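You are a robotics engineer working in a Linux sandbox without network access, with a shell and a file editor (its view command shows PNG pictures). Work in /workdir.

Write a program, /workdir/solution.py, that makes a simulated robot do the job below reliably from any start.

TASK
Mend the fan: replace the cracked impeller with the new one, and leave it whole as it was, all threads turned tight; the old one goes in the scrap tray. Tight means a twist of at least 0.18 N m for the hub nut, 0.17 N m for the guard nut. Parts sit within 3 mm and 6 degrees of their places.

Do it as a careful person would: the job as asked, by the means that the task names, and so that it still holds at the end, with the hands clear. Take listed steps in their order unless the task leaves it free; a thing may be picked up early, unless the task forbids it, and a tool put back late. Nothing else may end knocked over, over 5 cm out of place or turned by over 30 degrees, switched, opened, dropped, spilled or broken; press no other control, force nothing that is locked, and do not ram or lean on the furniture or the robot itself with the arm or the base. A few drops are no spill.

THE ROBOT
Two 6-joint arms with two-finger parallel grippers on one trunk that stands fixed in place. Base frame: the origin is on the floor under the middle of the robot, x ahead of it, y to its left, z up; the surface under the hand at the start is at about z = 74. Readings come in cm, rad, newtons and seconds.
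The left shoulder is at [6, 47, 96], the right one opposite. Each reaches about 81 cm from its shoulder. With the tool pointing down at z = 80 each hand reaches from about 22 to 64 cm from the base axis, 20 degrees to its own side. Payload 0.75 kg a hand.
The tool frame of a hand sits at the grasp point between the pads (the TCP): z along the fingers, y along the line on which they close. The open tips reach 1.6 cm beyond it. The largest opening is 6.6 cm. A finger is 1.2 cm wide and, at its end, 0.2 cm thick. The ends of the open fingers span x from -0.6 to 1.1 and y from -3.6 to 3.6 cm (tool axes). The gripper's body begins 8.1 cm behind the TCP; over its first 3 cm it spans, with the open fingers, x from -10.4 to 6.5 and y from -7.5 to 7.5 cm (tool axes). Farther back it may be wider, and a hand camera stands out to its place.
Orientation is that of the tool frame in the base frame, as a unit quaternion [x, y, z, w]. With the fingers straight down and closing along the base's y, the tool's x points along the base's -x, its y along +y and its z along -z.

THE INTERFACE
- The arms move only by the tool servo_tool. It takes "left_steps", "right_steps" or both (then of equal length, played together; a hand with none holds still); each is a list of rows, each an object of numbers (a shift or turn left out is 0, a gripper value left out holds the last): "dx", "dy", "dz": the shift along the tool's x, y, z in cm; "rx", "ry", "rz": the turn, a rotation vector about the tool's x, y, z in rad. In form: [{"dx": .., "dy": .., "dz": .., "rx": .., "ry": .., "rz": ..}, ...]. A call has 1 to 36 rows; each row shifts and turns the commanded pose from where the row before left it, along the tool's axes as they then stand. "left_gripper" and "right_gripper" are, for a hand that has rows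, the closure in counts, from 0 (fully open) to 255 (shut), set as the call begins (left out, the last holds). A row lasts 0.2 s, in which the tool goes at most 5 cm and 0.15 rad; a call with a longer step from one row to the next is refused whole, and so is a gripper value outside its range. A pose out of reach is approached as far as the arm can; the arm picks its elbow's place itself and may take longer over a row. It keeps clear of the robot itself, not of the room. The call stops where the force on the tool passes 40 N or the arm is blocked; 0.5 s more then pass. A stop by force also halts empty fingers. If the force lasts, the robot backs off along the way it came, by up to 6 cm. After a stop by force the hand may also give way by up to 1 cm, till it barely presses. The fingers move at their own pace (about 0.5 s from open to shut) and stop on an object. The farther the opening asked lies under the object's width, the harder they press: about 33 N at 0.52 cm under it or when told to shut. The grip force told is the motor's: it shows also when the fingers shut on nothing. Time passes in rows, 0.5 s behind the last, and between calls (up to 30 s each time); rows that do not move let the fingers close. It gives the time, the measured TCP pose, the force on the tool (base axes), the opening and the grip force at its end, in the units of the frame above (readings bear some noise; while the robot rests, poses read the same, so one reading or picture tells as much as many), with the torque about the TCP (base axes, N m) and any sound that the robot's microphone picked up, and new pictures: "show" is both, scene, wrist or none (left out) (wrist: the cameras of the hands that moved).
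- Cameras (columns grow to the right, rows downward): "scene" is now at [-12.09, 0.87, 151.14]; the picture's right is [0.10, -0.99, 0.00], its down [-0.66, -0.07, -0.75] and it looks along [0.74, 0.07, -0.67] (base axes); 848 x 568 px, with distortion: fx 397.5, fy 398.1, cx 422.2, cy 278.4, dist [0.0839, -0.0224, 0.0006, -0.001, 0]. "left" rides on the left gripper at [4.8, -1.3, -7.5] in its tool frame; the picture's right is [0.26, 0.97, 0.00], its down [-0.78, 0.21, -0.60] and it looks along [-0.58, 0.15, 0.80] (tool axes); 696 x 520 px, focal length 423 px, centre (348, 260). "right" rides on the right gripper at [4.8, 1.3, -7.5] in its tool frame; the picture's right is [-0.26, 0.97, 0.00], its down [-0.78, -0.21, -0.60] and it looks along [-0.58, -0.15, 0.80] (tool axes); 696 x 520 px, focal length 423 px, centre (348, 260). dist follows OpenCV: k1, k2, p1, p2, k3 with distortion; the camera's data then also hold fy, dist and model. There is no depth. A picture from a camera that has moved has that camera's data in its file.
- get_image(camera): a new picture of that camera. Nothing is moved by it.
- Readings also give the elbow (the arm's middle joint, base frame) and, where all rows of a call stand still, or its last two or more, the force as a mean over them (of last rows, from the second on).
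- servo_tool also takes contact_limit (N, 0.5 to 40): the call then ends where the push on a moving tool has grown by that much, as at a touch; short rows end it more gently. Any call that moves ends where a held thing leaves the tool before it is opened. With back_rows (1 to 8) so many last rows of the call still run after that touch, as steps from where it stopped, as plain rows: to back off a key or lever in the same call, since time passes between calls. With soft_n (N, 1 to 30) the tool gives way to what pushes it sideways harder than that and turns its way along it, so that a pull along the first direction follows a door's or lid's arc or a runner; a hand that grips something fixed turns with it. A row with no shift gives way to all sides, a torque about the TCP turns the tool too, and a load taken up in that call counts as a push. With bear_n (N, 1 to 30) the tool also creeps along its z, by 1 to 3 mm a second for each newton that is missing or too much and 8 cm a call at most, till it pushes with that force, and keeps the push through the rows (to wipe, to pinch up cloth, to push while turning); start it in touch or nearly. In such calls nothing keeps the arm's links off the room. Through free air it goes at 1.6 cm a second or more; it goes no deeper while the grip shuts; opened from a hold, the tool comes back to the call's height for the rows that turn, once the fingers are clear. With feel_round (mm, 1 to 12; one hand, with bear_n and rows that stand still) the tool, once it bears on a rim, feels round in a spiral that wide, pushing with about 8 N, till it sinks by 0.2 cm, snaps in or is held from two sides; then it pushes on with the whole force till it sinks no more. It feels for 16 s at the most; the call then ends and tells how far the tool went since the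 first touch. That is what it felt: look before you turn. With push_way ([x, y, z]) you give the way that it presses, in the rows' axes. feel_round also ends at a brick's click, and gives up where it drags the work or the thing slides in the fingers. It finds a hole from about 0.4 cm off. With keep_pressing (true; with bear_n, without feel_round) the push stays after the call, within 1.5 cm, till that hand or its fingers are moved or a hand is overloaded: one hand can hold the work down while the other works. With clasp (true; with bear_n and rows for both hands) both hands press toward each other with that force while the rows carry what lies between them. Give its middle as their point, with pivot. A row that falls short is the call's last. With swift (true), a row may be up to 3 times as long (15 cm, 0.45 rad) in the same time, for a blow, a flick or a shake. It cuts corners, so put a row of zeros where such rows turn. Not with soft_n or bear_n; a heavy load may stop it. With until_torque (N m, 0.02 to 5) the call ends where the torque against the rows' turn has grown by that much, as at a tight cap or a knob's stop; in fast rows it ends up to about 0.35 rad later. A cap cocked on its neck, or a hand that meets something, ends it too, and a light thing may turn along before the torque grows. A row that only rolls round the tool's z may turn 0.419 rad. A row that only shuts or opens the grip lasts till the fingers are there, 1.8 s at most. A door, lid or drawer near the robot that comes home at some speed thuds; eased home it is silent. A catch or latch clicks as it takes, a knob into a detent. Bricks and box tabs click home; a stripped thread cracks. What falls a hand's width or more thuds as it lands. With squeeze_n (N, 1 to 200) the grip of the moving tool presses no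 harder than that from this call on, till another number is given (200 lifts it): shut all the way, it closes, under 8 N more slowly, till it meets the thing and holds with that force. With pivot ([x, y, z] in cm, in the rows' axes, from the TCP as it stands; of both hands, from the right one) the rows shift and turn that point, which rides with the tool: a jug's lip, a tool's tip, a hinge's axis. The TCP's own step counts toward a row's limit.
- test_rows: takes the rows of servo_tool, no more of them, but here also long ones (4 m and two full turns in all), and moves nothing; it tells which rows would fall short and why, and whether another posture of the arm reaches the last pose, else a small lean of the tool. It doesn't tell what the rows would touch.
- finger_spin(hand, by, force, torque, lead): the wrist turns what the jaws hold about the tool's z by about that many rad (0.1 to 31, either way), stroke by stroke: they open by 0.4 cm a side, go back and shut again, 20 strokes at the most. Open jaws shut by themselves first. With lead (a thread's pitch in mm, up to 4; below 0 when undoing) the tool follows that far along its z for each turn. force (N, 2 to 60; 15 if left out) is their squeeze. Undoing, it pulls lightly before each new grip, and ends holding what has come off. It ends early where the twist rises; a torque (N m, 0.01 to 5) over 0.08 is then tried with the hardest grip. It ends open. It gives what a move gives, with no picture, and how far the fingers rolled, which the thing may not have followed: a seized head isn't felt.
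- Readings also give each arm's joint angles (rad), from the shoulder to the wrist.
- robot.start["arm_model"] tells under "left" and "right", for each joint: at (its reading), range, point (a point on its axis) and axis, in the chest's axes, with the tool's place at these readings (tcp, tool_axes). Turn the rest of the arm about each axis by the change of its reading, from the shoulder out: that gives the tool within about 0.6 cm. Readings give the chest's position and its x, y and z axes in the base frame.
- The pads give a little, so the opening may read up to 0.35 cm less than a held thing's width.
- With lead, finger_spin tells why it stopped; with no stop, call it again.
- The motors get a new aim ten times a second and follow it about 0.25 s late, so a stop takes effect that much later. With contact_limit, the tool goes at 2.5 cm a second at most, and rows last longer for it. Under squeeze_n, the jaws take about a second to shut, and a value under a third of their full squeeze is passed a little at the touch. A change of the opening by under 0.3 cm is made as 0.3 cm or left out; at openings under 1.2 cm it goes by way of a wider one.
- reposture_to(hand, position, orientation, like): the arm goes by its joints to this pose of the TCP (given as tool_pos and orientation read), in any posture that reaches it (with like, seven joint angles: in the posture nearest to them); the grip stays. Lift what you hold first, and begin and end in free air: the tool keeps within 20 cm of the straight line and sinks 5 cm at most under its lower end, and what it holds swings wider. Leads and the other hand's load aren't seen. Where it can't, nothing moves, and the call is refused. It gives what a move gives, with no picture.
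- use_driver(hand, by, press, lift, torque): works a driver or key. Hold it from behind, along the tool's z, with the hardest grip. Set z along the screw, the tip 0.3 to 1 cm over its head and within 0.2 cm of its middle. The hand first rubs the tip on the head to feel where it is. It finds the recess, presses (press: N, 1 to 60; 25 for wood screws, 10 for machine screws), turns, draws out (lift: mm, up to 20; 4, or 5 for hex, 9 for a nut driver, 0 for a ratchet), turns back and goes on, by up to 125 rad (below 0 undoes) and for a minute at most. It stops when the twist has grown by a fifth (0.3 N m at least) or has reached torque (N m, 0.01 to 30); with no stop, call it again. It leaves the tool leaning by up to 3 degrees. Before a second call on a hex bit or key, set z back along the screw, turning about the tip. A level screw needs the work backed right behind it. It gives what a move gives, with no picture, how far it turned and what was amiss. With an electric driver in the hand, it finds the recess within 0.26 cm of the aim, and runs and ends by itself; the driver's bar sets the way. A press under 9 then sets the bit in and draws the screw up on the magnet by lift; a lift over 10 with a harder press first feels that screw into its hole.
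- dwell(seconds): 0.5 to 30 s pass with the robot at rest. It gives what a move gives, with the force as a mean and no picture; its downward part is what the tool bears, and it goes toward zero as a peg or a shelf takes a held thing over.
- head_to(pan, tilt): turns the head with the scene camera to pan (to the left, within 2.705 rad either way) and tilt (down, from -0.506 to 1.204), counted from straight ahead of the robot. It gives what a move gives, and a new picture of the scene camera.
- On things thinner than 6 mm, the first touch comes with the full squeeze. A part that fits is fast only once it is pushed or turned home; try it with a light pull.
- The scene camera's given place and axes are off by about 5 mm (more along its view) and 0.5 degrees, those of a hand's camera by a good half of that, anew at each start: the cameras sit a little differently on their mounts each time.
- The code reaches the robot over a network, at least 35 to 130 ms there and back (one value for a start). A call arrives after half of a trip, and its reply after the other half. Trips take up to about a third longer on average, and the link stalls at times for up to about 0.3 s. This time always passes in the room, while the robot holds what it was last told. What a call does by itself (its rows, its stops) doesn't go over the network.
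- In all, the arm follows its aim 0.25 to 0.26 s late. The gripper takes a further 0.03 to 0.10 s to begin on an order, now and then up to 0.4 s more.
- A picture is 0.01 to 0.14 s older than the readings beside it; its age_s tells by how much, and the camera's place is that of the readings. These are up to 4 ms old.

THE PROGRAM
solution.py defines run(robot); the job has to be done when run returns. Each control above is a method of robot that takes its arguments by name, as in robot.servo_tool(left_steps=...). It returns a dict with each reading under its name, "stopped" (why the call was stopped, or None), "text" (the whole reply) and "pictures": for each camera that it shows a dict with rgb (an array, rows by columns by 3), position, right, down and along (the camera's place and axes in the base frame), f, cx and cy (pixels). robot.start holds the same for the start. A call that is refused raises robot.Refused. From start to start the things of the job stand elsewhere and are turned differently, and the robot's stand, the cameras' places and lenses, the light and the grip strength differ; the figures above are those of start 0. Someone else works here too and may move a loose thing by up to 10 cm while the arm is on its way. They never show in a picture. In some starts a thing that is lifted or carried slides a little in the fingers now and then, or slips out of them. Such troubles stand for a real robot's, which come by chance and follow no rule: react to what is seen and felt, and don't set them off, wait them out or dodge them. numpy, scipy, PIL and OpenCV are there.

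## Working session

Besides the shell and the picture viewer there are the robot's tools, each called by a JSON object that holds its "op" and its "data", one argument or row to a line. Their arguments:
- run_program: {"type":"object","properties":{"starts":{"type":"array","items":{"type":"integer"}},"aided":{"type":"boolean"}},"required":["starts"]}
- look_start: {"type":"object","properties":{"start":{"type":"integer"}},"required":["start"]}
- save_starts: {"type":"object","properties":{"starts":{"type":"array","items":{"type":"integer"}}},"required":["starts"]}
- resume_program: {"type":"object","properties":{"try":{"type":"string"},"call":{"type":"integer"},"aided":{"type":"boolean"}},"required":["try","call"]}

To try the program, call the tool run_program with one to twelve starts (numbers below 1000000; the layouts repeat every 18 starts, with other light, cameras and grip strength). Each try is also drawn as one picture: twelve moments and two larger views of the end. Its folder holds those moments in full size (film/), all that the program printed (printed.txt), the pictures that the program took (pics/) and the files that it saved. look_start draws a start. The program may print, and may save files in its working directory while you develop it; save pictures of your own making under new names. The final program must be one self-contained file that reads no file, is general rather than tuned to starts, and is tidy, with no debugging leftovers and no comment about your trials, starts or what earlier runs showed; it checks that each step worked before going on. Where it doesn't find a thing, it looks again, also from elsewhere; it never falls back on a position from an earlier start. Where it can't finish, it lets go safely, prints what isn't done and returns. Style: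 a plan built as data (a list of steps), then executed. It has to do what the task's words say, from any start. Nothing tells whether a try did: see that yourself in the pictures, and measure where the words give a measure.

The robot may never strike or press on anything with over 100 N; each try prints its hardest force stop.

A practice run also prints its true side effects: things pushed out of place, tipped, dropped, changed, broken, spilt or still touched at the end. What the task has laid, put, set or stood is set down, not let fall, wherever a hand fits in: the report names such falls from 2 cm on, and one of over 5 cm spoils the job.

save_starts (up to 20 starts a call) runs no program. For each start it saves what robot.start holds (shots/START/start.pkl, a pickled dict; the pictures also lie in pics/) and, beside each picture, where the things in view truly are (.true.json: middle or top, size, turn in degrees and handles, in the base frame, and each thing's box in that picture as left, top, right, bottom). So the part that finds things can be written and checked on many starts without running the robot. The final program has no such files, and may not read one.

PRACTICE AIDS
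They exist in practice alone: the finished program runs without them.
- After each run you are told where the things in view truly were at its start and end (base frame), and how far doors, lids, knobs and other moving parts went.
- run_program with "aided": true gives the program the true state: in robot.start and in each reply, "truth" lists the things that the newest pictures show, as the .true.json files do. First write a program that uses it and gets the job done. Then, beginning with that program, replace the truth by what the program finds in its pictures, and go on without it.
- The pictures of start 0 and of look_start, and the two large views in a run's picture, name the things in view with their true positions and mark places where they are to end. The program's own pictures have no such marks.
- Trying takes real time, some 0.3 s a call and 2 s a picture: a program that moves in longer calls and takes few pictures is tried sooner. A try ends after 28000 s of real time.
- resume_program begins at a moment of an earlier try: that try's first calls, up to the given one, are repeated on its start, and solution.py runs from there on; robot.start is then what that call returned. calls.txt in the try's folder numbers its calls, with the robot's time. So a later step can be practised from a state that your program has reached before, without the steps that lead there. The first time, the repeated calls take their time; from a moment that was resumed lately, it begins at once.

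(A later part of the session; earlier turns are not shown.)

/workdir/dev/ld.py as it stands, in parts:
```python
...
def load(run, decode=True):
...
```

{"op": "run_program", "data": {
  "starts": [85,86,87,88,89,90,91,92,93,94,95,96],
  "aided": false
}}

```text
start 85: the program ran to its end; ended at 1927 s after 1329 calls; force stops 0; side effects: none; picture: runs/064_start85/film.png
truly, at the start (base frame, cm): fan frame middle [43.5, 16.4, 79.7], turned -126.0 degrees; new impeller middle [52.3, 42.8, 76.0], turned -81.0 degrees; fan guard middle [44.3, 15.7, 86.3], turned -126.0 degrees; hub nut middle [43.5, 16.4, 85.0], turned -126.0 degrees; guard nut middle [51.5, 10.5, 85.7], turned -126.0 degrees; guard nut middle [44.5, 26.2, 85.7], turned -126.0 degrees; guard nut middle [34.4, 12.4, 85.7], turned -126.0 degrees; cracked impeller middle [43.5, 16.4, 81.8], turned -126.0 degrees; fan scrap top [46.4, -18.1, 74.4], turned -81.0 degrees; scrap tray middle [46.4, -18.1, 75.7], turned -81.0 degrees
truly, at the end (base frame, cm): fan frame middle [43.2, 16.7, 79.7], turned -124.0 degrees; new impeller middle [43.1, 16.7, 81.8], turned 4.0 degrees; fan guard middle [44.0, 16.1, 86.3], turned -124.0 degrees; guard nut middle [51.3, 11.1, 85.7], turned -26.0 degrees; guard nut middle [43.9, 26.5, 85.7], turned -40.0 degrees; guard nut middle [34.2, 12.4, 85.7], turned -56.0 degrees; cracked impeller middle [45.5, -17.9, 76.4], turned -21.0 degrees; fan scrap top [46.4, -18.1, 74.4], turned -81.0 degrees; scrap tray middle [46.4, -18.1, 75.7], turned -81.0 degrees
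hub nut tight: 0.36 N m
guard nuts tight: 0.41 N m at 15 degrees past the seat, 0.53 N m at 13 degrees past the seat, 0.37 N m at 14 degrees past the seat
done: the fan is mended

start 86: the program ran to its end; ended at 1845 s after 1285 calls; force stops 0; side effects: none; picture: runs/064_start86/film.png
truly, at the start (base frame, cm): fan frame middle [41.7, 9.4, 79.7], turned -87.0 degrees; new impeller middle [39.5, 38.4, 76.0], turned -8.0 degrees; fan guard middle [42.7, 9.5, 86.3], turned -87.0 degrees; hub nut middle [41.7, 9.4, 85.0], turned -87.0 degrees; guard nut middle [51.6, 10.0, 85.7], turned -87.0 degrees; guard nut middle [36.3, 17.7, 85.7], turned -87.0 degrees; guard nut middle [37.2, 0.6, 85.7], turned -87.0 degrees; cracked impeller middle [41.7, 9.4, 81.8], turned -87.0 degrees; fan scrap top [41.8, -25.2, 74.4], turned -64.0 degrees; scrap tray middle [41.8, -25.2, 75.7], turned -64.0 degrees
truly, at the end (base frame, cm): fan frame middle [41.9, 9.4, 79.7], turned -80.0 degrees; new impeller middle [41.9, 9.4, 81.8], turned 82.0 degrees; fan guard middle [43.0, 9.6, 86.3], turned -80.0 degrees; hub nut middle [41.9, 9.4, 85.0], turned 20.0 degrees; guard nut middle [51.7, 11.1, 85.7], turned 18.0 degrees; guard nut middle [35.6, 17.0, 85.7], turned 4.0 degrees; guard nut middle [38.6, 0.1, 85.7], turned -12.0 degrees; cracked impeller middle [42.1, -25.1, 76.4], turned -94.0 degrees; fan scrap top [41.8, -25.2, 74.4], turned -64.0 degrees; scrap tray middle [41.8, -25.2, 75.7], turned -64.0 degrees
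hub nut tight: 0.38 N m
guard nuts tight: 0.45 N m at 14 degrees past the seat, 0.38 N m at 13 degrees past the seat, 0.38 N m at 14 degrees past the seat
done: the fan is mended

start 87: the program ran to its end; ended at 1864 s after 1288 calls; force stops 0; side effects: none; picture: runs/064_start87/film.png
truly, at the start (base frame, cm): fan frame middle [35.5, -0.5, 79.7], turned -89.0 degrees; new impeller middle [37.8, 28.5, 76.0], turned -177.0 degrees; fan guard middle [36.5, -0.5, 86.3], turned -89.0 degrees; hub nut middle [35.5, -0.5, 85.0], turned -89.0 degrees; guard nut middle [45.4, -0.3, 85.7], turned -89.0 degrees; guard nut middle [30.3, 7.9, 85.7], turned -89.0 degrees; guard nut middle [30.7, -9.2, 85.7], turned -89.0 degrees; cracked impeller middle [35.5, -0.5, 81.8], turned -89.0 degrees; fan scrap top [36.9, -30.0, 74.4], turned -86.0 degrees; scrap tray middle [36.9, -30.0, 75.7], turned -86.0 degrees; leaflet middle [72.0, 7.4, 87.3], turned -88.0 degrees
truly, at the end (base frame, cm): fan frame middle [35.6, -0.3, 79.7], turned -87.0 degrees; new impeller middle [35.6, -0.4, 81.8], turned -88.0 degrees; fan guard middle [36.7, -0.3, 86.3], turned -87.0 degrees; hub nut middle [35.6, -0.3, 85.0], turned 9.0 degrees; guard nut middle [45.5, 0.3, 85.7], turned 12.0 degrees; guard nut middle [30.2, 7.9, 85.7], turned -2.0 degrees; guard nut middle [31.2, -9.2, 85.7], turned -19.0 degrees; cracked impeller middle [37.0, -30.1, 76.4], turned -76.0 degrees; fan scrap top [36.9, -30.0, 74.4], turned -86.0 degrees; scrap tray middle [36.9, -30.0, 75.7], turned -86.0 degrees
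hub nut tight: 0.37 N m
guard nuts tight: 0.47 N m at 14 degrees past the seat, 0.49 N m at 13 degrees past the seat, 0.33 N m at 14 degrees past the seat
done: the fan is mended

start 88: the program ran to its end; ended at 2273 s after 1492 calls; force stops 0; side effects: none; picture: runs/064_start88/film.png
truly, at the start (base frame, cm): fan frame middle [38.4, 7.4, 79.7], turned -61.0 degrees; new impeller middle [51.4, 34.4, 76.0], turned 90.0 degrees; fan guard middle [39.4, 7.9, 86.3], turned -61.0 degrees; hub nut middle [38.4, 7.4, 85.0], turned -61.0 degrees; guard nut middle [47.1, 12.2, 85.7], turned -61.0 degrees; guard nut middle [30.0, 12.5, 85.7], turned -61.0 degrees; guard nut middle [38.2, -2.5, 85.7], turned -61.0 degrees; cracked impeller middle [38.4, 7.4, 81.8], turned -61.0 degrees; fan scrap top [45.6, -26.2, 74.4], turned -86.0 degrees; scrap tray middle [45.6, -26.2, 75.7], turned -86.0 degrees; leaflet middle [70.2, -6.0, 87.3], turned -89.0 degrees
truly, at the end (base frame, cm): fan frame middle [37.9, 7.2, 79.7], turned -71.0 degrees; new impeller middle [37.8, 7.2, 81.8], turned -168.0 degrees; fan guard middle [38.9, 7.6, 86.3], turned -71.0 degrees; hub nut middle [37.9, 7.2, 85.0], turned 27.0 degrees; guard nut middle [47.2, 10.5, 85.7], turned 27.0 degrees; guard nut middle [30.4, 13.7, 85.7], turned 14.0 degrees; guard nut middle [36.0, -2.5, 85.7], turned -2.0 degrees; cracked impeller middle [45.1, -25.2, 76.4], turned -75.0 degrees; fan scrap top [45.6, -26.2, 74.4], turned -86.0 degrees; scrap tray middle [45.6, -26.2, 75.7], turned -86.0 degrees
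trouble: the new impeller slipped out of the fingers
trouble: the new impeller doesn't show where it should be
hub nut tight: 0.37 N m
trouble: the guard nut had slid in the fingers
guard nuts tight: 0.44 N m at 13 degrees past the seat, 0.53 N m at 14 degrees past the seat, 0.36 N m at 14 degrees past the seat
done: the fan is mended

start 89: the program ran to its end; ended at 3727 s after 2190 calls; force stops 0; side effects: none; picture: runs/064_start89/film.png
truly, at the start (base frame, cm): fan frame middle [46.9, 13.2, 79.7], turned -120.0 degrees; new impeller middle [48.2, 46.0, 76.0], turned 138.0 degrees; fan guard middle [47.9, 12.7, 86.3], turned -120.0 degrees; hub nut middle [46.9, 13.2, 85.0], turned -120.0 degrees; guard nut middle [55.5, 8.3, 85.7], turned -120.0 degrees; guard nut middle [46.9, 23.1, 85.7], turned -120.0 degrees; guard nut middle [38.4, 8.2, 85.7], turned -120.0 degrees; cracked impeller middle [46.9, 13.2, 81.8], turned -120.0 degrees; fan scrap top [42.2, -16.0, 74.4], turned -110.0 degrees; scrap tray middle [42.2, -16.0, 75.7], turned -110.0 degrees
truly, at the end (base frame, cm): fan frame middle [36.2, 13.3, 79.7], turned -114.0 degrees; new impeller middle [36.2, 13.3, 81.8], turned 131.0 degrees; fan guard middle [37.2, 12.9, 86.3], turned -115.0 degrees; hub nut middle [36.2, 13.3, 85.0], turned -21.0 degrees; guard nut middle [68.6, 3.3, 75.1], turned -22.0 degrees; guard nut middle [35.2, 23.1, 85.9], turned 175.0 degrees; guard nut middle [28.1, 7.5, 85.8], turned -162.0 degrees; cracked impeller middle [42.6, -15.9, 76.4], turned -100.0 degrees; fan scrap top [42.2, -16.0, 74.4], turned -110.0 degrees; scrap tray middle [42.2, -16.0, 75.7], turned -110.0 degrees
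hub nut tight: 0.41 N m
trouble: the guard nut slipped out of the fingers
trouble: the thread of the guard nut hasn't taken
trouble: the corners of a guard nut can't be felt
trouble: the guard nut doesn't find its place
trouble: the guard nut slipped out of the fingers
trouble: the guard nut is nowhere to be seen
trouble: the guard nut is nowhere to be seen
trouble: the guard nut is nowhere to be seen
trouble: the guard nut is nowhere to be seen
trouble: the guard nut is nowhere to be seen
trouble: the guard nut is nowhere to be seen
not done: tighten the guard nuts; put the fan back in its place; take the hands clear

start 90: the program ran to its end; ended at 1940 s after 1304 calls; force stops 0; side effects: none; picture: runs/064_start90/film.png
truly, at the start (base frame, cm): fan frame middle [46.2, 12.3, 79.7], turned -112.0 degrees; new impeller middle [46.9, 45.8, 76.0], turned 107.0 degrees; fan guard middle [47.2, 11.9, 86.3], turned -112.0 degrees; hub nut middle [46.2, 12.3, 85.0], turned -112.0 degrees; guard nut middle [55.3, 8.5, 85.7], turned -112.0 degrees; guard nut middle [44.8, 22.1, 85.7], turned -112.0 degrees; guard nut middle [38.4, 6.2, 85.7], turned -112.0 degrees; cracked impeller middle [46.2, 12.3, 81.8], turned -112.0 degrees; fan scrap top [43.3, -22.5, 74.4], turned -118.0 degrees; scrap tray middle [43.3, -22.5, 75.7], turned -118.0 degrees
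truly, at the end (base frame, cm): fan frame middle [45.8, 11.6, 79.7], turned -114.0 degrees; new impeller middle [45.8, 11.6, 81.8], turned 162.0 degrees; fan guard middle [46.7, 11.1, 86.3], turned -114.0 degrees; hub nut middle [45.8, 11.6, 85.0], turned -22.0 degrees; guard nut middle [54.8, 7.6, 85.7], turned -11.0 degrees; guard nut middle [44.7, 21.4, 85.7], turned -30.0 degrees; guard nut middle [37.8, 5.8, 85.7], turned -43.0 degrees; cracked impeller middle [43.8, -22.6, 76.4], turned -48.0 degrees; fan scrap top [43.3, -22.5, 74.4], turned -118.0 degrees; scrap tray middle [43.3, -22.5, 75.7], turned -118.0 degrees
hub nut tight: 0.36 N m
guard nuts tight: 0.50 N m at 10 degrees past the seat, 0.49 N m at 14 degrees past the seat, 0.47 N m at 12 degrees past the seat
done: the fan is mended

start 91: the program ran to its end; ended at 1859 s after 1288 calls; force stops 0; side effects: none; picture: runs/064_start91/film.png
truly, at the start (base frame, cm): fan frame middle [41.7, 22.0, 79.7], turned -71.0 degrees; new impeller middle [52.4, 58.6, 76.0], turned 141.0 degrees; fan guard middle [42.7, 22.3, 86.3], turned -71.0 degrees; hub nut middle [41.7, 22.0, 85.0], turned -71.0 degrees; guard nut middle [51.1, 25.1, 85.7], turned -71.0 degrees; guard nut middle [34.3, 28.5, 85.7], turned -71.0 degrees; guard nut middle [39.7, 12.3, 85.7], turned -71.0 degrees; cracked impeller middle [41.7, 22.0, 81.8], turned -71.0 degrees; fan scrap top [37.0, -15.7, 74.4], turned -89.0 degrees; scrap tray middle [37.0, -15.7, 75.7], turned -89.0 degrees; leaflet middle [73.5, 12.2, 87.3], turned -105.0 degrees
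truly, at the end (base frame, cm): fan frame middle [42.3, 23.0, 79.7], turned -77.0 degrees; new impeller middle [42.3, 22.9, 81.8], turned 99.0 degrees; fan guard middle [43.4, 23.2, 86.3], turned -77.0 degrees; hub nut middle [42.3, 23.0, 85.0], turned 19.0 degrees; guard nut middle [52.0, 25.2, 85.7], turned 21.0 degrees; guard nut middle [35.6, 30.2, 85.7], turned 8.0 degrees; guard nut middle [39.5, 13.5, 85.7], turned -8.0 degrees; cracked impeller middle [36.9, -16.0, 76.4], turned -80.0 degrees; fan scrap top [37.0, -15.7, 74.4], turned -89.0 degrees; scrap tray middle [37.0, -15.7, 75.7], turned -89.0 degrees
hub nut tight: 0.42 N m
guard nuts tight: 0.48 N m at 14 degrees past the seat, 0.52 N m at 14 degrees past the seat, 0.29 N m at 14 degrees past the seat
done: the fan is mended

start 92: the program ran to its end; ended at 1252 s after 796 calls; force stops 0; side effects: none; picture: runs/064_start92/film.png
truly, at the start (base frame, cm): fan frame middle [43.2, 6.6, 79.7], turned -107.0 degrees; new impeller middle [53.1, 45.7, 76.0], turned 138.0 degrees; fan guard middle [44.2, 6.3, 86.3], turned -107.0 degrees; hub nut middle [43.2, 6.6, 85.0], turned -107.0 degrees; guard nut middle [52.7, 3.7, 85.7], turned -107.0 degrees; guard nut middle [41.0, 16.3, 85.7], turned -107.0 degrees; guard nut middle [36.0, -0.1, 85.7], turned -107.0 degrees; cracked impeller middle [43.2, 6.6, 81.8], turned -107.0 degrees; fan scrap top [36.4, -22.1, 74.4], turned -86.0 degrees; scrap tray middle [36.4, -22.1, 75.7], turned -86.0 degrees
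truly, at the end (base frame, cm): fan frame middle [34.4, 10.0, 79.7], turned -111.0 degrees; new impeller middle [53.1, 45.7, 76.0], turned 138.0 degrees; fan guard middle [36.0, 60.6, 76.1], turned -36.0 degrees; hub nut middle [39.9, 38.9, 75.1], turned 41.0 degrees; guard nut middle [50.3, 28.9, 75.1], turned 25.0 degrees; guard nut middle [42.2, 32.7, 75.1], turned 24.0 degrees; guard nut middle [55.5, 32.3, 75.1], turned 44.0 degrees; cracked impeller middle [36.2, -25.0, 76.4], turned 176.0 degrees; fan scrap top [36.3, -23.2, 74.4], turned -87.0 degrees; scrap tray middle [36.3, -23.2, 75.7], turned -87.0 degrees
trouble: the guard slipped out of the fingers
trouble: the cracked impeller slipped out of the fingers
trouble: the cracked impeller is nowhere to be seen
trouble: the cracked impeller doesn't get down into the tray
trouble: the cracked impeller doesn't get down into the tray
trouble: the cracked impeller doesn't get down into the tray
trouble: the cracked impeller doesn't get down into the tray
trouble: the cracked impeller doesn't get down into the tray
trouble: the cracked impeller doesn't get down into the tray
not done: put the cracked impeller in the scrap tray; fit the new impeller; screw on the hub nut; tighten the hub nut; fit the guard; screw on guard nut 1; screw on guard nut 2; screw on guard nut 3; tighten the guard nuts; put the fan back in its place; take the hands clear

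start 93: the program ran to its end; ended at 1546 s after 845 calls; force stops 0; side effects: none; picture: runs/064_start93/film.png
truly, at the start (base frame, cm): fan frame middle [40.3, 10.6, 79.7], turned -91.0 degrees; new impeller middle [42.1, 39.6, 76.0], turned -129.0 degrees; fan guard middle [41.4, 10.6, 86.3], turned -91.0 degrees; hub nut middle [40.3, 10.6, 85.0], turned -91.0 degrees; guard nut middle [50.2, 10.5, 85.7], turned -91.0 degrees; guard nut middle [35.5, 19.3, 85.7], turned -91.0 degrees; guard nut middle [35.2, 2.1, 85.7], turned -91.0 degrees; cracked impeller middle [40.3, 10.6, 81.8], turned -91.0 degrees; fan scrap top [38.5, -18.6, 74.4], turned -73.0 degrees; scrap tray middle [38.5, -18.6, 75.7], turned -73.0 degrees; leaflet middle [68.0, 14.0, 87.3], turned -94.0 degrees
truly, at the end (base frame, cm): fan frame middle [33.0, 8.2, 79.7], turned -87.0 degrees; new impeller middle [42.1, 39.6, 76.0], turned -129.0 degrees; fan guard middle [36.3, 62.8, 76.1], turned -3.0 degrees; hub nut middle [54.9, 40.0, 75.1], turned 70.0 degrees; guard nut middle [47.8, 25.8, 75.1], turned 38.0 degrees; guard nut middle [53.3, 30.1, 75.1], turned 57.0 degrees; guard nut middle [52.4, 21.3, 75.1], turned 57.0 degrees; cracked impeller middle [32.9, 8.1, 81.8], turned -87.0 degrees; fan scrap top [38.5, -18.6, 74.4], turned -73.0 degrees; scrap tray middle [38.5, -18.6, 75.7], turned -73.0 degrees
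trouble: the cracked impeller slipped out of the fingers
trouble: the cracked impeller is nowhere to be seen
trouble: the cracked impeller is nowhere to be seen
trouble: the cracked impeller is nowhere to be seen
trouble: the cracked impeller is nowhere to be seen
trouble: the cracked impeller is nowhere to be seen
trouble: the cracked impeller is nowhere to be seen
trouble: the cracked impeller is nowhere to be seen
not done: put the cracked impeller in the scrap tray; fit the new impeller; screw on the hub nut; tighten the hub nut; fit the guard; screw on guard nut 1; screw on guard nut 2; screw on guard nut 3; tighten the guard nuts; put the fan back in its place; take the hands clear

start 94: the program ran to its end; ended at 2619 s after 1743 calls; force stops 0; side effects: none; picture: runs/064_start94/film.png
truly, at the start (base frame, cm): fan frame middle [42.0, 5.8, 79.7], turned -72.0 degrees; new impeller middle [41.7, 37.0, 76.0], turned -171.0 degrees; fan guard middle [43.0, 6.1, 86.3], turned -72.0 degrees; hub nut middle [42.0, 5.8, 85.0], turned -72.0 degrees; guard nut middle [51.4, 8.9, 85.7], turned -72.0 degrees; guard nut middle [34.6, 12.4, 85.7], turned -72.0 degrees; guard nut middle [40.0, -3.9, 85.7], turned -72.0 degrees; cracked impeller middle [42.0, 5.8, 81.8], turned -72.0 degrees; fan scrap top [37.2, -24.1, 74.4], turned -91.0 degrees; scrap tray middle [37.2, -24.1, 75.7], turned -91.0 degrees
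truly, at the end (base frame, cm): fan frame middle [42.3, 5.9, 79.7], turned -73.0 degrees; new impeller middle [42.3, 5.9, 81.8], turned 165.0 degrees; fan guard middle [43.3, 6.2, 86.3], turned -73.0 degrees; hub nut middle [42.3, 5.9, 85.0], turned 21.0 degrees; guard nut middle [51.8, 8.8, 85.7], turned 25.0 degrees; guard nut middle [35.1, 12.8, 85.7], turned 101.0 degrees; guard nut middle [40.0, -3.7, 85.7], turned -5.0 degrees; cracked impeller middle [37.3, -24.3, 76.4], turned -65.0 degrees; fan scrap top [37.2, -24.1, 74.4], turned -91.0 degrees; scrap tray middle [37.2, -24.1, 75.7], turned -91.0 degrees
hub nut tight: 0.35 N m
trouble: the guard slipped out of the fingers
trouble: the guard nut doesn't show where it should be
guard nuts tight: 0.46 N m at 12 degrees past the seat, 0.45 N m at 12 degrees past the seat, 0.34 N m at 14 degrees past the seat
done: the fan is mended

start 95: the program ran to its end; ended at 2101 s after 1427 calls; force stops 0; side effects: none; picture: runs/064_start95/film.png
truly, at the start (base frame, cm): fan frame middle [45.9, 16.4, 79.7], turned -116.0 degrees; new impeller middle [47.8, 45.2, 76.0], turned -92.0 degrees; fan guard middle [46.9, 15.9, 86.3], turned -116.0 degrees; hub nut middle [45.9, 16.4, 85.0], turned -116.0 degrees; guard nut middle [54.8, 12.0, 85.7], turned -116.0 degrees; guard nut middle [45.3, 26.3, 85.7], turned -116.0 degrees; guard nut middle [37.7, 10.9, 85.7], turned -116.0 degrees; cracked impeller middle [45.9, 16.4, 81.8], turned -116.0 degrees; fan scrap top [40.0, -12.1, 74.4], turned -97.0 degrees; scrap tray middle [40.0, -12.1, 75.7], turned -97.0 degrees
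truly, at the end (base frame, cm): fan frame middle [46.1, 16.4, 79.7], turned -117.0 degrees; new impeller middle [46.2, 16.4, 81.8], turned -125.0 degrees; fan guard middle [47.1, 15.9, 86.3], turned -117.0 degrees; hub nut middle [46.1, 16.4, 85.0], turned -18.0 degrees; guard nut middle [55.0, 11.9, 85.7], turned -61.0 degrees; guard nut middle [45.6, 26.3, 85.7], turned -32.0 degrees; guard nut middle [37.8, 11.0, 85.7], turned -47.0 degrees; cracked impeller middle [39.9, -11.4, 76.4], turned -106.0 degrees; fan scrap top [40.0, -12.1, 74.4], turned -97.0 degrees; scrap tray middle [40.0, -12.1, 75.7], turned -97.0 degrees
trouble: the new impeller doesn't show where it should be
hub nut tight: 0.40 N m
trouble: the guard nut doesn't find its place
guard nuts tight: 0.45 N m at 11 degrees past the seat, 0.46 N m at 12 degrees past the seat, 0.45 N m at 11 degrees past the seat
done: the fan is mended

start 96: the program ran to its end; ended at 1959 s after 1328 calls; force stops 0; side effects: none; picture: runs/064_start96/film.png
truly, at the start (base frame, cm): fan frame middle [46.7, 9.0, 79.7], turned -123.0 degrees; new impeller middle [41.2, 35.9, 76.0], turned -107.0 degrees; fan guard middle [47.6, 8.4, 86.3], turned -123.0 degrees; hub nut middle [46.7, 9.0, 85.0], turned -123.0 degrees; guard nut middle [55.0, 3.6, 85.7], turned -123.0 degrees; guard nut middle [47.2, 18.9, 85.7], turned -123.0 degrees; guard nut middle [37.9, 4.5, 85.7], turned -123.0 degrees; cracked impeller middle [46.7, 9.0, 81.8], turned -123.0 degrees; fan scrap top [44.4, -24.6, 74.4], turned -83.0 degrees; scrap tray middle [44.4, -24.6, 75.7], turned -83.0 degrees; leaflet middle [77.8, 14.4, 87.3], turned -89.0 degrees
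truly, at the end (base frame, cm): fan frame middle [46.0, 8.4, 79.7], turned -132.0 degrees; new impeller middle [46.0, 8.4, 81.8], turned -112.0 degrees; fan guard middle [46.8, 7.7, 86.3], turned -132.0 degrees; hub nut middle [46.0, 8.4, 85.0], turned -38.0 degrees; guard nut middle [53.3, 1.7, 85.7], turned -79.0 degrees; guard nut middle [48.1, 18.1, 85.7], turned -47.0 degrees; guard nut middle [36.6, 5.4, 85.7], turned -64.0 degrees; cracked impeller middle [44.2, -23.9, 76.4], turned -132.0 degrees; fan scrap top [44.4, -24.6, 74.4], turned -83.0 degrees; scrap tray middle [44.4, -24.6, 75.7], turned -83.0 degrees
hub nut tight: 0.35 N m
guard nuts tight: 0.54 N m at 14 degrees past the seat, 0.47 N m at 12 degrees past the seat, 0.35 N m at 14 degrees past the seat
done: the fan is mended
```

```bash
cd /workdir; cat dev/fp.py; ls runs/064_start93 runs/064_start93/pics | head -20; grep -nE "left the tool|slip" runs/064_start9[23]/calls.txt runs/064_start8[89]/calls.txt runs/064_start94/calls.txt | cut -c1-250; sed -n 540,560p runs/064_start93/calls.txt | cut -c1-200
```

```text
# fp.py RUN n1 n2 ... : montage of a final run's pictures -> v/a.png
import sys, json, glob, cv2, numpy as np
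run=sys.argv[1]; ims=[]
for n in sys.argv[2:]:
    f=glob.glob(f'runs/{run}/pics/{int(n):03d}_*.png')[0]; im=cv2.resize(cv2.imread(f),(696,520)); j=json.load(open(f[:-4]+'.json'))
    cv2.putText(im,n,(5,25),0,0.9,(0,255,255),2); ims.append(im); print(n, j.get('position'), j.get('along'))
while len(ims)%min(3,len(ims)): ims.append(ims[0]*0)
k=min(3,len(ims))
cv2.imwrite('v/a.png',cv2.resize(np.vstack([np.hstack(ims[i:i+k]) for i in range(0,len(ims),k)]),None,fx=.75,fy=.75))
runs/064_start93:
calls.txt
film
film.png
pics
printed.txt
solution.py

runs/064_start93/pics:
000_left.json
000_left.png
000_right.json
000_right.png
000_scene.json
000_scene.png
003_right.json
003_right.png
006_right.json
006_right.png
009_left.json
540 756.7 s servo_tool
541 757.5 s servo_tool
542 758.2 s servo_tool
543 759.0 s servo_tool
544 759.8 s servo_tool
545 760.5 s servo_tool
546 761.3 s servo_tool
547 762.0 s servo_tool
548 762.8 s servo_tool
549 763.6 s servo_tool
550 764.3 s servo_tool
551 765.1 s servo_tool
552 765.8 s servo_tool
553 766.6 s servo_tool
554 767.5 s servo_tool
555 768.9 s servo_tool
556 769.0 s get_image
557 774.4 s servo_tool
558 775.4 s head_to
559 781.0 s servo_tool
560 781.1 s get_image
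```

```bash
cd /workdir && ls runs/064_start93/pics | grep png | awk -F_ '$1>550&&$1<625' | tr '\n' ' '; echo; sed -n 560,600p runs/064_start93/calls.txt | awk '{printf "%s:%s:%s ", $1,$2,substr($4,1,3)}'; echo; ls runs/064_start92/pics | grep png | awk -F_ '$1>570' | tr '\n' ' '
```

```text
560_left.png 564_left.png 567_left.png 570_left.png 573_left.png 576_left.png 587_left.png 589_left.png 606_left.png 608_scene.png 610_right.png 612_right.png 614_right.png 617_right.png 620_right.png 623_right.png 
560:781.1:get 561:784.5:ser 562:784.5:get 563:790.2:ser 564:790.2:get 565:793.3:ser 566:796.2:ser 567:796.3:get 568:799.4:ser 569:802.3:ser 570:802.4:get 571:805.4:ser 572:808.4:ser 573:808.5:get 574:811.7:ser 575:811.8:get 576:813.4:ser 577:814.5:ser 578:815.7:ser 579:816.8:ser 580:818.0:ser 581:819.3:ser 582:820.4:ser 583:821.6:ser 584:822.7:ser 585:823.9:ser 586:824.0:get 587:826.4:ser 588:827.3:ser 589:828.3:ser 590:834.0:ser 591:837.2:ser 592:837.3:get 593:841.7:ser 594:845.3:ser 595:845.4:get 596:850.2:ser 597:850.3:get 598:856.4:ser 599:857.4:hea 600:858.7:hea 
572_left.png 575_left.png 578_left.png 582_left.png 585_left.png 588_left.png 598_left.png 600_left.png 617_left.png 619_scene.png 621_right.png 623_right.png 626_right.png 629_right.png 631_right.png 634_right.png 637_right.png 641_right.png 654_left.png 657_right.png 659_scene.png 660_scene.png 661_scene.png 663_left.png 665_left.png 667_left.png 669_left.png 671_left.png 673_left.png 676_right.png 679_right.png 683_right.png 686_right.png 689_left.png 692_right.png 694_right.png 696_scene.png 698_right.png 700_right.png 703_right.png 706_right.png 708_right.png 722_right.png 724_right.png 739_right.png 743_scene.png 745_right.png 759_right.png 763_scene.png 765_right.png 779_right.png 783_scene.png 785_right.png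 799_right.png 802_scene.png 804_right.png 815_right.png 818_scene.png 820_right.png 833_right.png 852_right.png 
```

```bash
cd /workdir && ls runs/064_start93/pics | grep png | awk -F_ '$1>622&&$1<680' | tr '\n' ' '; sed -n 600,645p runs/064_start93/calls.txt | awk '{printf "%s:%s:%s ", $1,$2,substr($4,1,3)}'; python3 dev/fp.py 064_start93 $(ls runs/064_start93/pics | grep png | awk -F_ '$1>=617&&$1<680{print $1+0}' | head -9) >/dev/null
```

```text
623_right.png 625_right.png 637_right.png 643_left.png 646_right.png 648_right.png 650_scene.png 651_scene.png 652_scene.png 654_left.png 656_left.png 658_left.png 660_left.png 662_left.png 664_left.png 667_right.png 671_right.png 674_right.png 677_right.png 600:858.7:hea 601:860.2:hea 602:861.9:ser 603:861.9:get 604:869.4:ser 605:869.4:get 606:877.1:ser 607:877.2:get 608:884.1:ser 609:884.1:get 610:889.2:ser 611:889.2:get 612:895.5:ser 613:895.6:get 614:902.5:ser 615:904.3:ser 616:904.5:get 617:906.3:ser 618:911.1:ser 619:911.1:get 620:916.0:ser 621:918.7:ser 622:918.8:get 623:923.5:ser 624:928.9:ser 625:929.0:get 626:934.4:ser 627:937.6:ser 628:937.6:get 629:942.0:ser 630:945.7:ser 631:945.7:get 632:950.6:ser 633:950.6:get 634:956.1:ser 635:957.3:hea 636:958.6:hea 637:960.0:hea 638:961.7:ser 639:961.7:get 640:969.3:ser 641:969.3:get 642:976.9:ser 643:977.0:get 644:985.4:ser 645:985.5:get 
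```

View /workdir/v/a.png

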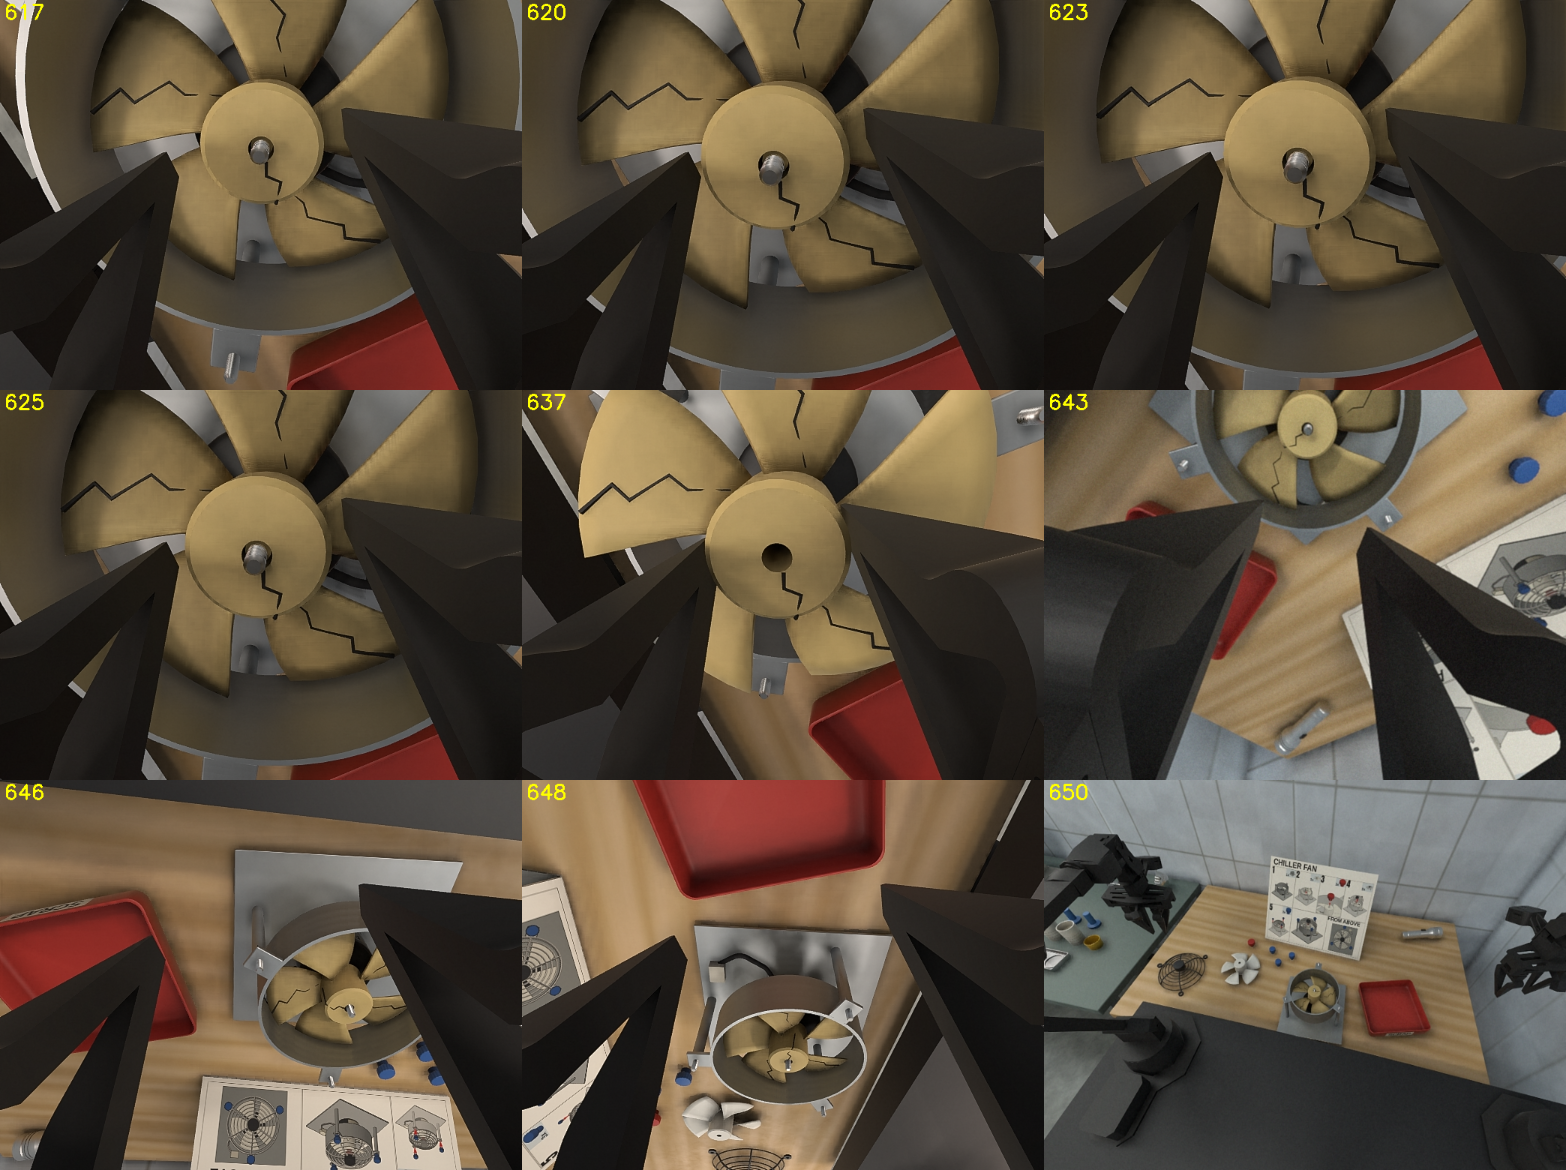

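```bash
cd /workdir && python3 dev/fp.py 064_start92 641 654 657 692 694 698 706 722 724 739 743 745 | cut -c1-100
```

```text
641 [35.55, 11.4, 93.12] [-0.171, -0.2385, -0.9559]
654 [31.03, 14.01, 109.45] [0.4828, -0.3402, -0.807]
657 [17.82, -2.07, 104.78] [0.4942, 0.3565, -0.7929]
692 [17.97, -1.97, 104.75] [0.4963, 0.3611, -0.7895]
694 [22.11, 2.49, 102.2] [0.4956, 0.3587, -0.7911]
698 [37.98, -13.87, 94.42] [-0.271, -0.7378, -0.6183]
706 [26.96, 7.41, 91.59] [0.7553, 0.293, -0.5862]
722 [27.15, 7.35, 95.51] [0.7462, 0.2755, -0.606]
724 [34.17, -17.54, 90.58] [0.2283, -0.7073, -0.669]
739 [34.09, -17.31, 84.98] [0.232, -0.7203, -0.6536]
743 [-13.14, 1.6, 149.67] [0.602, 0.1279, -0.7882]
745 [34.11, -17.67, 90.88] [0.2281, -0.7036, -0.6731]
```

View /workdir/v/a.png

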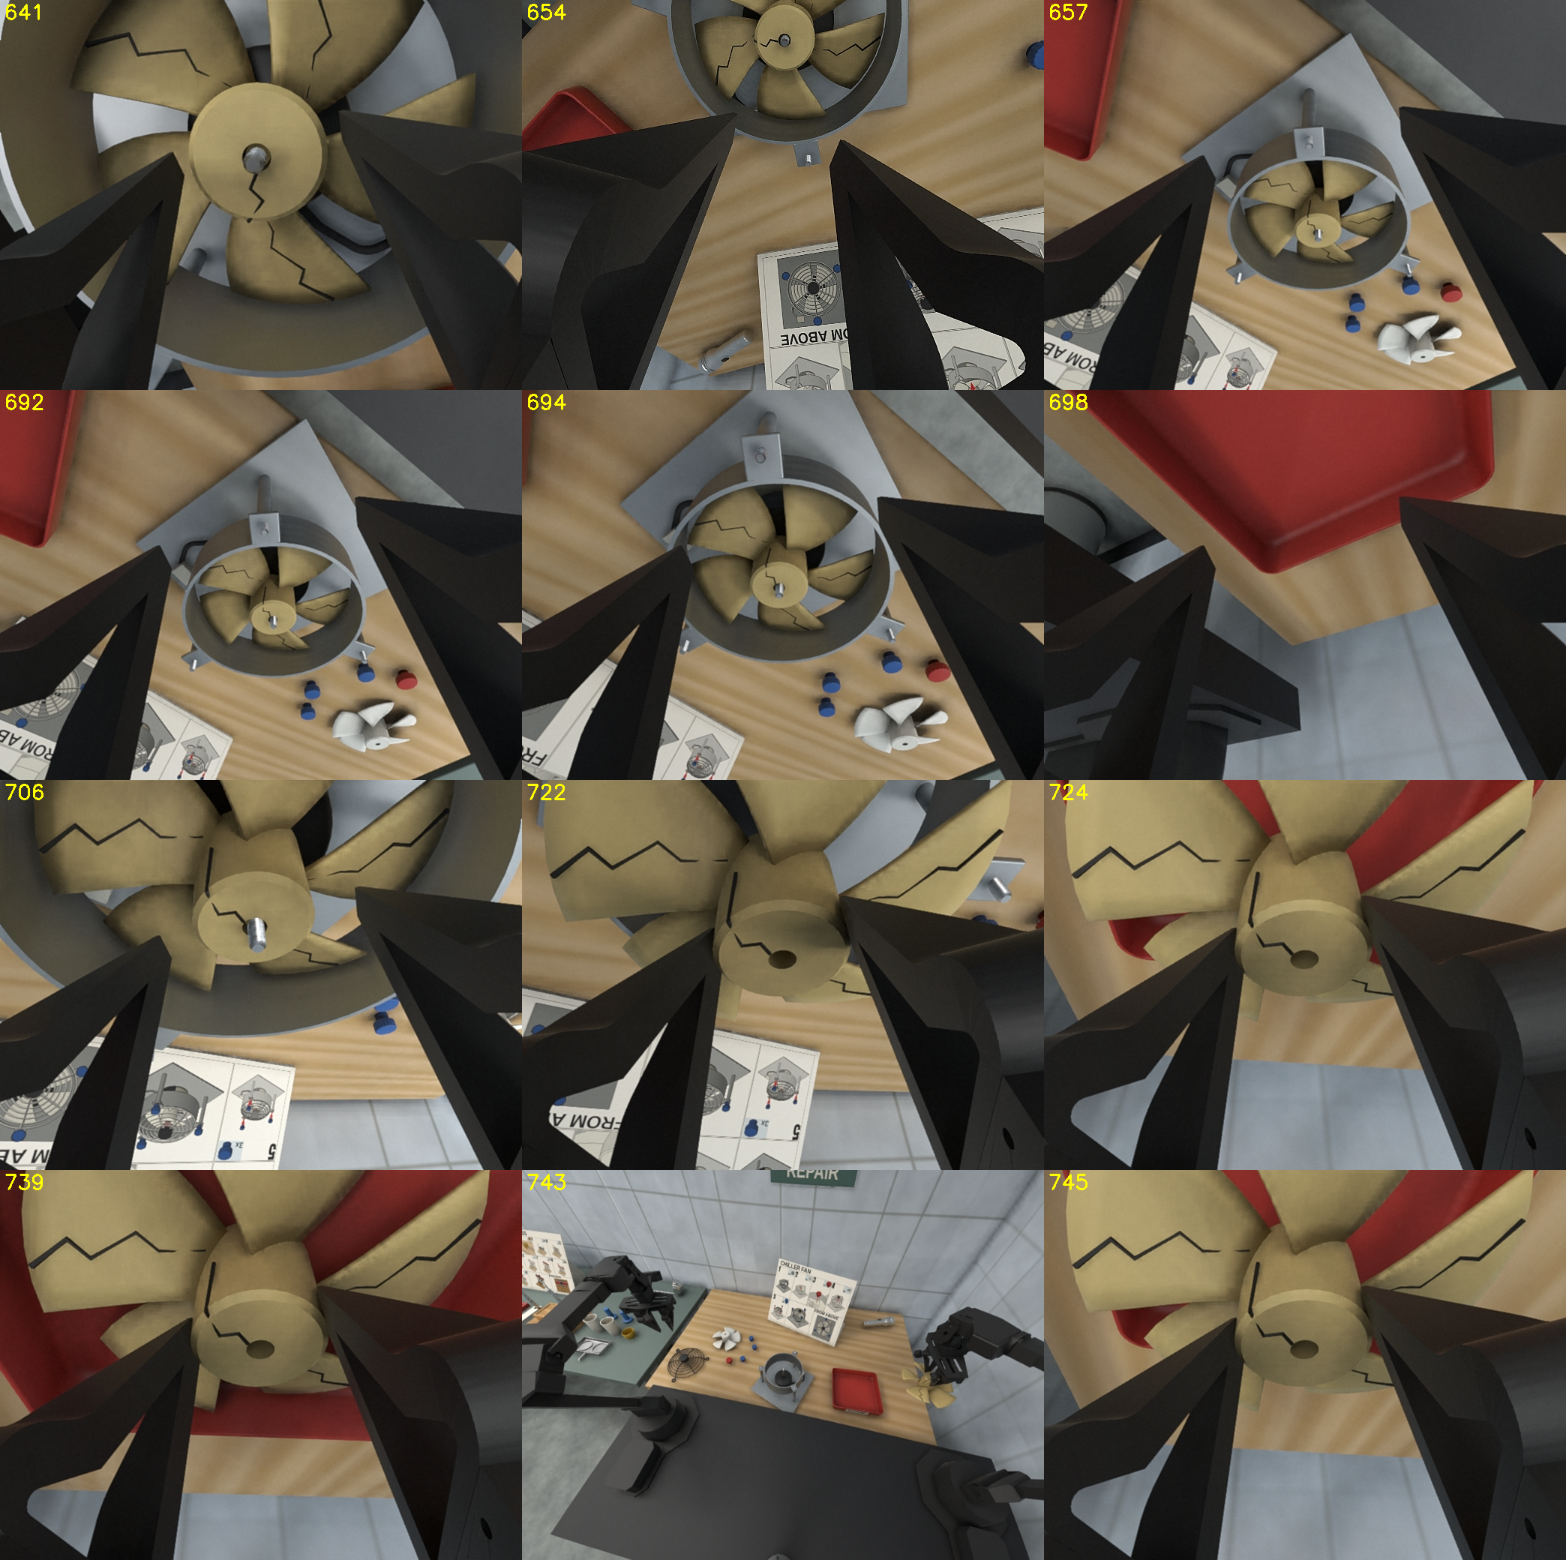

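```bash
cd /workdir && for n in 739 759 779 799 815 833 852; do python3 -c "
import json;j=json.load(open('runs/064_start92/pics/${n}_right.json'));print($n,j['position'],end='; ')"; done; echo; python3 - <<'EOF'
import glob,json
fs=sorted(glob.glob('/workdir/runs/064_start89/pics/*.json'),key=lambda f:int(f.split('/')[-1].split('_')[0]))
L=[(int(f.split('/')[-1].split('_')[0]),f.split('_')[-1][0],json.load(open(f))['position']) for f in fs]
# pictures taken far from the fan, or from high up
prev=None
for n,c,p in L:
    if n>880 and n<2010:
        k=(c,round(p[0]/9),round(p[1]/9),round(p[2]/9))
        if k!=prev and (p[2]>98 or p[2]<89 or c!='l'): print('%d%s(%.0f,%.0f,%.0f)'%(n,c,*p),end=' ')
        prev=k
EOF
```

```text
739 [34.09, -17.31, 84.98]; 759 [33.95, -17.53, 84.97]; 779 [33.98, -17.89, 85.02]; 799 [33.92, -18.06, 85.0]; 815 [35.12, -18.14, 86.14]; 833 [33.69, -20.37, 86.39]; 852 [33.11, -20.61, 88.58]; 
881l(56,31,86) 886l(56,31,84) 896l(55,30,87) 898l(47,4,102) 932l(33,17,108) 934l(27,20,104) 936l(33,15,104) 938l(37,-1,104) 941l(49,10,101) 983l(65,48,104) 996l(55,31,86) 999l(55,31,84) 1004l(55,31,86) 1006l(47,5,101) 1009l(45,4,99) 1075l(60,24,84) 1080l(59,24,86) 1083l(39,20,100) 1156l(62,34,85) 1158l(62,34,86) 1161l(62,33,84) 1170l(27,4,100) 1214l(28,4,100) 1252l(28,4,98) 1275l(36,17,100) 1356l(47,3,100) 1430l(33,17,107) 1452l(31,16,100) 1470l(31,5,98) 1515l(36,17,100) 1530l(49,6,99) 1569l(37,18,99) 1637l(47,3,100) 1790l(49,5,100) 1838l(47,4,100) 1873l(54,27,103) 1875l(33,20,99) 1877l(17,14,99) 1879l(23,-2,100) 1891l(26,18,104) 1898l(33,7,100) 1901s(-13,2,150) 1902s(-14,3,150) 1903s(-13,0,150) 1905l(34,44,109) 1907l(43,49,109) 1915l(33,24,108) 1917l(43,23,109) 1919l(46,35,109) 1921l(56,38,109) 1927l(30,2,101) 1930l(48,22,101) 1933r(33,-24,109) 1936r(41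,-18,109) 1939r(31,-6,109) 1942r(36,2,109) 1945l(33,16,108) 1947l(27,19,104) 1949l(55,26,104) 1951l(35,19,99) 1953l(18,15,99) 1955l(23,-1,99) 1968s(-13,2,150) 1969s(-14,3,150) 1970s(-13,0,150) 1972l(34,44,109) 1974l(43,49,109) 1982l(33,24,108) 1984l(43,23,109) 1986l(47,35,109) 1988l(56,38,109) 1994l(29,2,101) 1997l(48,21,100) 2000r(33,-24,109) 2003r(41,-18,109) 2006r(31,-6,109) 2009r(36,2,110) 
```

View /workdir/runs/064_start89/film.png

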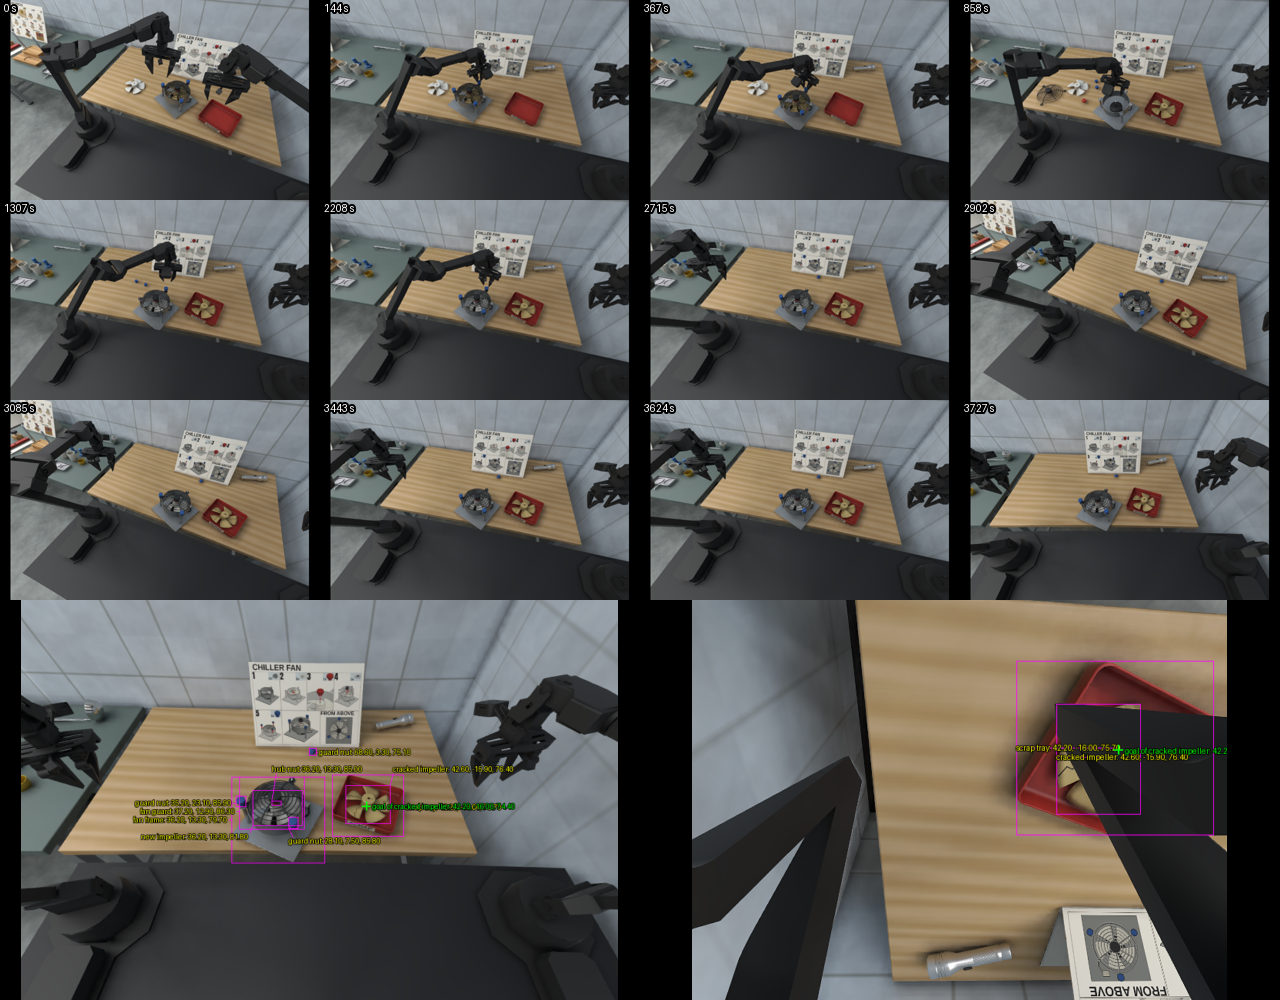

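```bash
cd /workdir; for f in runs/0{53,54,59,62}_*/log.txt; do grep -H -B1 "slipped out" $f | grep -E "REPLY" | sed -E 's/runs\/(.*)\/log.txt.([ 0-9.]+) (#[0-9]+) +REPLY (.{0,30}).*\] (p \[.*)/\1 \3 \4 \5/' | cut -c1-150; grep -h "slipped out" $f | sed 's/  */ /g' | cut -c1-110; done
```

```text
053_start22 #654 stopped in row 4 (left hand):  p [45.45 40.71 91.11] F [ 0.3  0.  -1.3] w 0.00
 937.3 #654 !! travel Trouble('the new impeller slipped out of the fingers')
 937.3 #654 !! fit_impeller Trouble('the new impeller slipped out of the fingers')
053_start23 #412 stopped in row 8 (left hand):  p [35.51 32.27 95.54] F [ 2.5 -0.4  1. ] w 0.00
 607.3 #412 !! travel Trouble('the guard slipped out of the fingers')
 607.3 #412 !! park Trouble('the guard slipped out of the fingers')
 607.3 #412 !! take_off_guard Trouble('the guard slipped out of the fingers')
053_start29 #636 stopped in row 8 (left hand):  p [37.96 46.16 93.63] F [ 2.8 -0.2  0.5] w 0.00
 952.7 #636 !! travel Trouble('the hub nut slipped out of the fingers')
 952.7 #636 !! start_thread Trouble('the hub nut slipped out of the fingers')
 952.7 #636 !! screw_on Trouble('the hub nut slipped out of the fingers')
053_start32 #376 stopped in row 20 (left hand): p [39.78 53.18 83.26] F [-0.4  0.5  1.4] w 0.00
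 548.0 #376 !! travel Trouble('the guard nut slipped out of the fingers')
 548.0 #376 !! park Trouble('the guard nut slipped out of the fingers')
 548.0 #376 !! take_off_nut Trouble('the guard nut slipped out of the fingers')
054_start28 #512 stopped in row 6 (left hand):  p [64.13 48.6  92.22] F [-5.6 -0.5 -0.6] w 0.00
 769.3 #512 !! travel Trouble('the new impeller slipped out of the fingers') 
054_start35 #408 stopped in row 9 (left hand):  p [37.43 36.39 95.3 ] F [ 2.2 -0.6 -0.5] w 1.79
 616.6 #408 !! travel Trouble('the guard slipped out of the fingers') 
054_start36 #576 stopped in row 7 (left hand):  p [53.17 44.24 92.86] F [-0.1  0.2  0.6] w 0.00
 931.1 #576 !! travel Trouble('the new impeller slipped out of the fingers') 
059_start39 #331 stopped in row 1 (left hand):  p [56.86 42.26 80.22] F [0.7 0.2 0.4] w 0.00
059_start39 #409 stopped in row 3 (left hand):  p [56.23 43.27 81.44] F [ 0.3  0.4 -1.4] w 0.00
 423.4 #331 !! lower Trouble('the guard nut slipped out of the fingers') 
 563.4 #409 !! pull Trouble('the guard nut slipped out of the fingers') 
059_start43 #993 stopped in row 14 (left hand): p [31.58 23.74 93.38] F [-2.3  2.7 -0.4] w 0.00
 1493.8 #993 !! travel Trouble('the guard nut slipped out of the fingers') 
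059_start50 #450 stopped in row 5 (left hand):  p [38.26 16.37 95.13] F [-0.1  0.3  0. ] w 0.00
059_start50 #540 stopped in row 21 (left hand): p [36.95 61.2  88.08] F [-0.2 -0.3  0.9] w 0.00
 651.2 #450 !! travel Trouble('the guard slipped out of the fingers') 
 819.4 #540 !! travel Trouble('the hub nut slipped out of the fingers') 
062_start76 #1282 stopped in row 7 (left hand):  p [40.67 43.93 93.72] F [ 2.1 -0.3 -0.6] w 0.00
062_start76 #1381 stopped in row 4 (left hand):  p [53.46 27.51 91.88] F [-0.4 -0.8 -1.4] w 0.00
 2068.2 #1282 !! travel Trouble('the guard nut slipped out of the fingers') 
 2261.1 #1381 !! travel Trouble('the guard nut slipped out of the fingers') 
```

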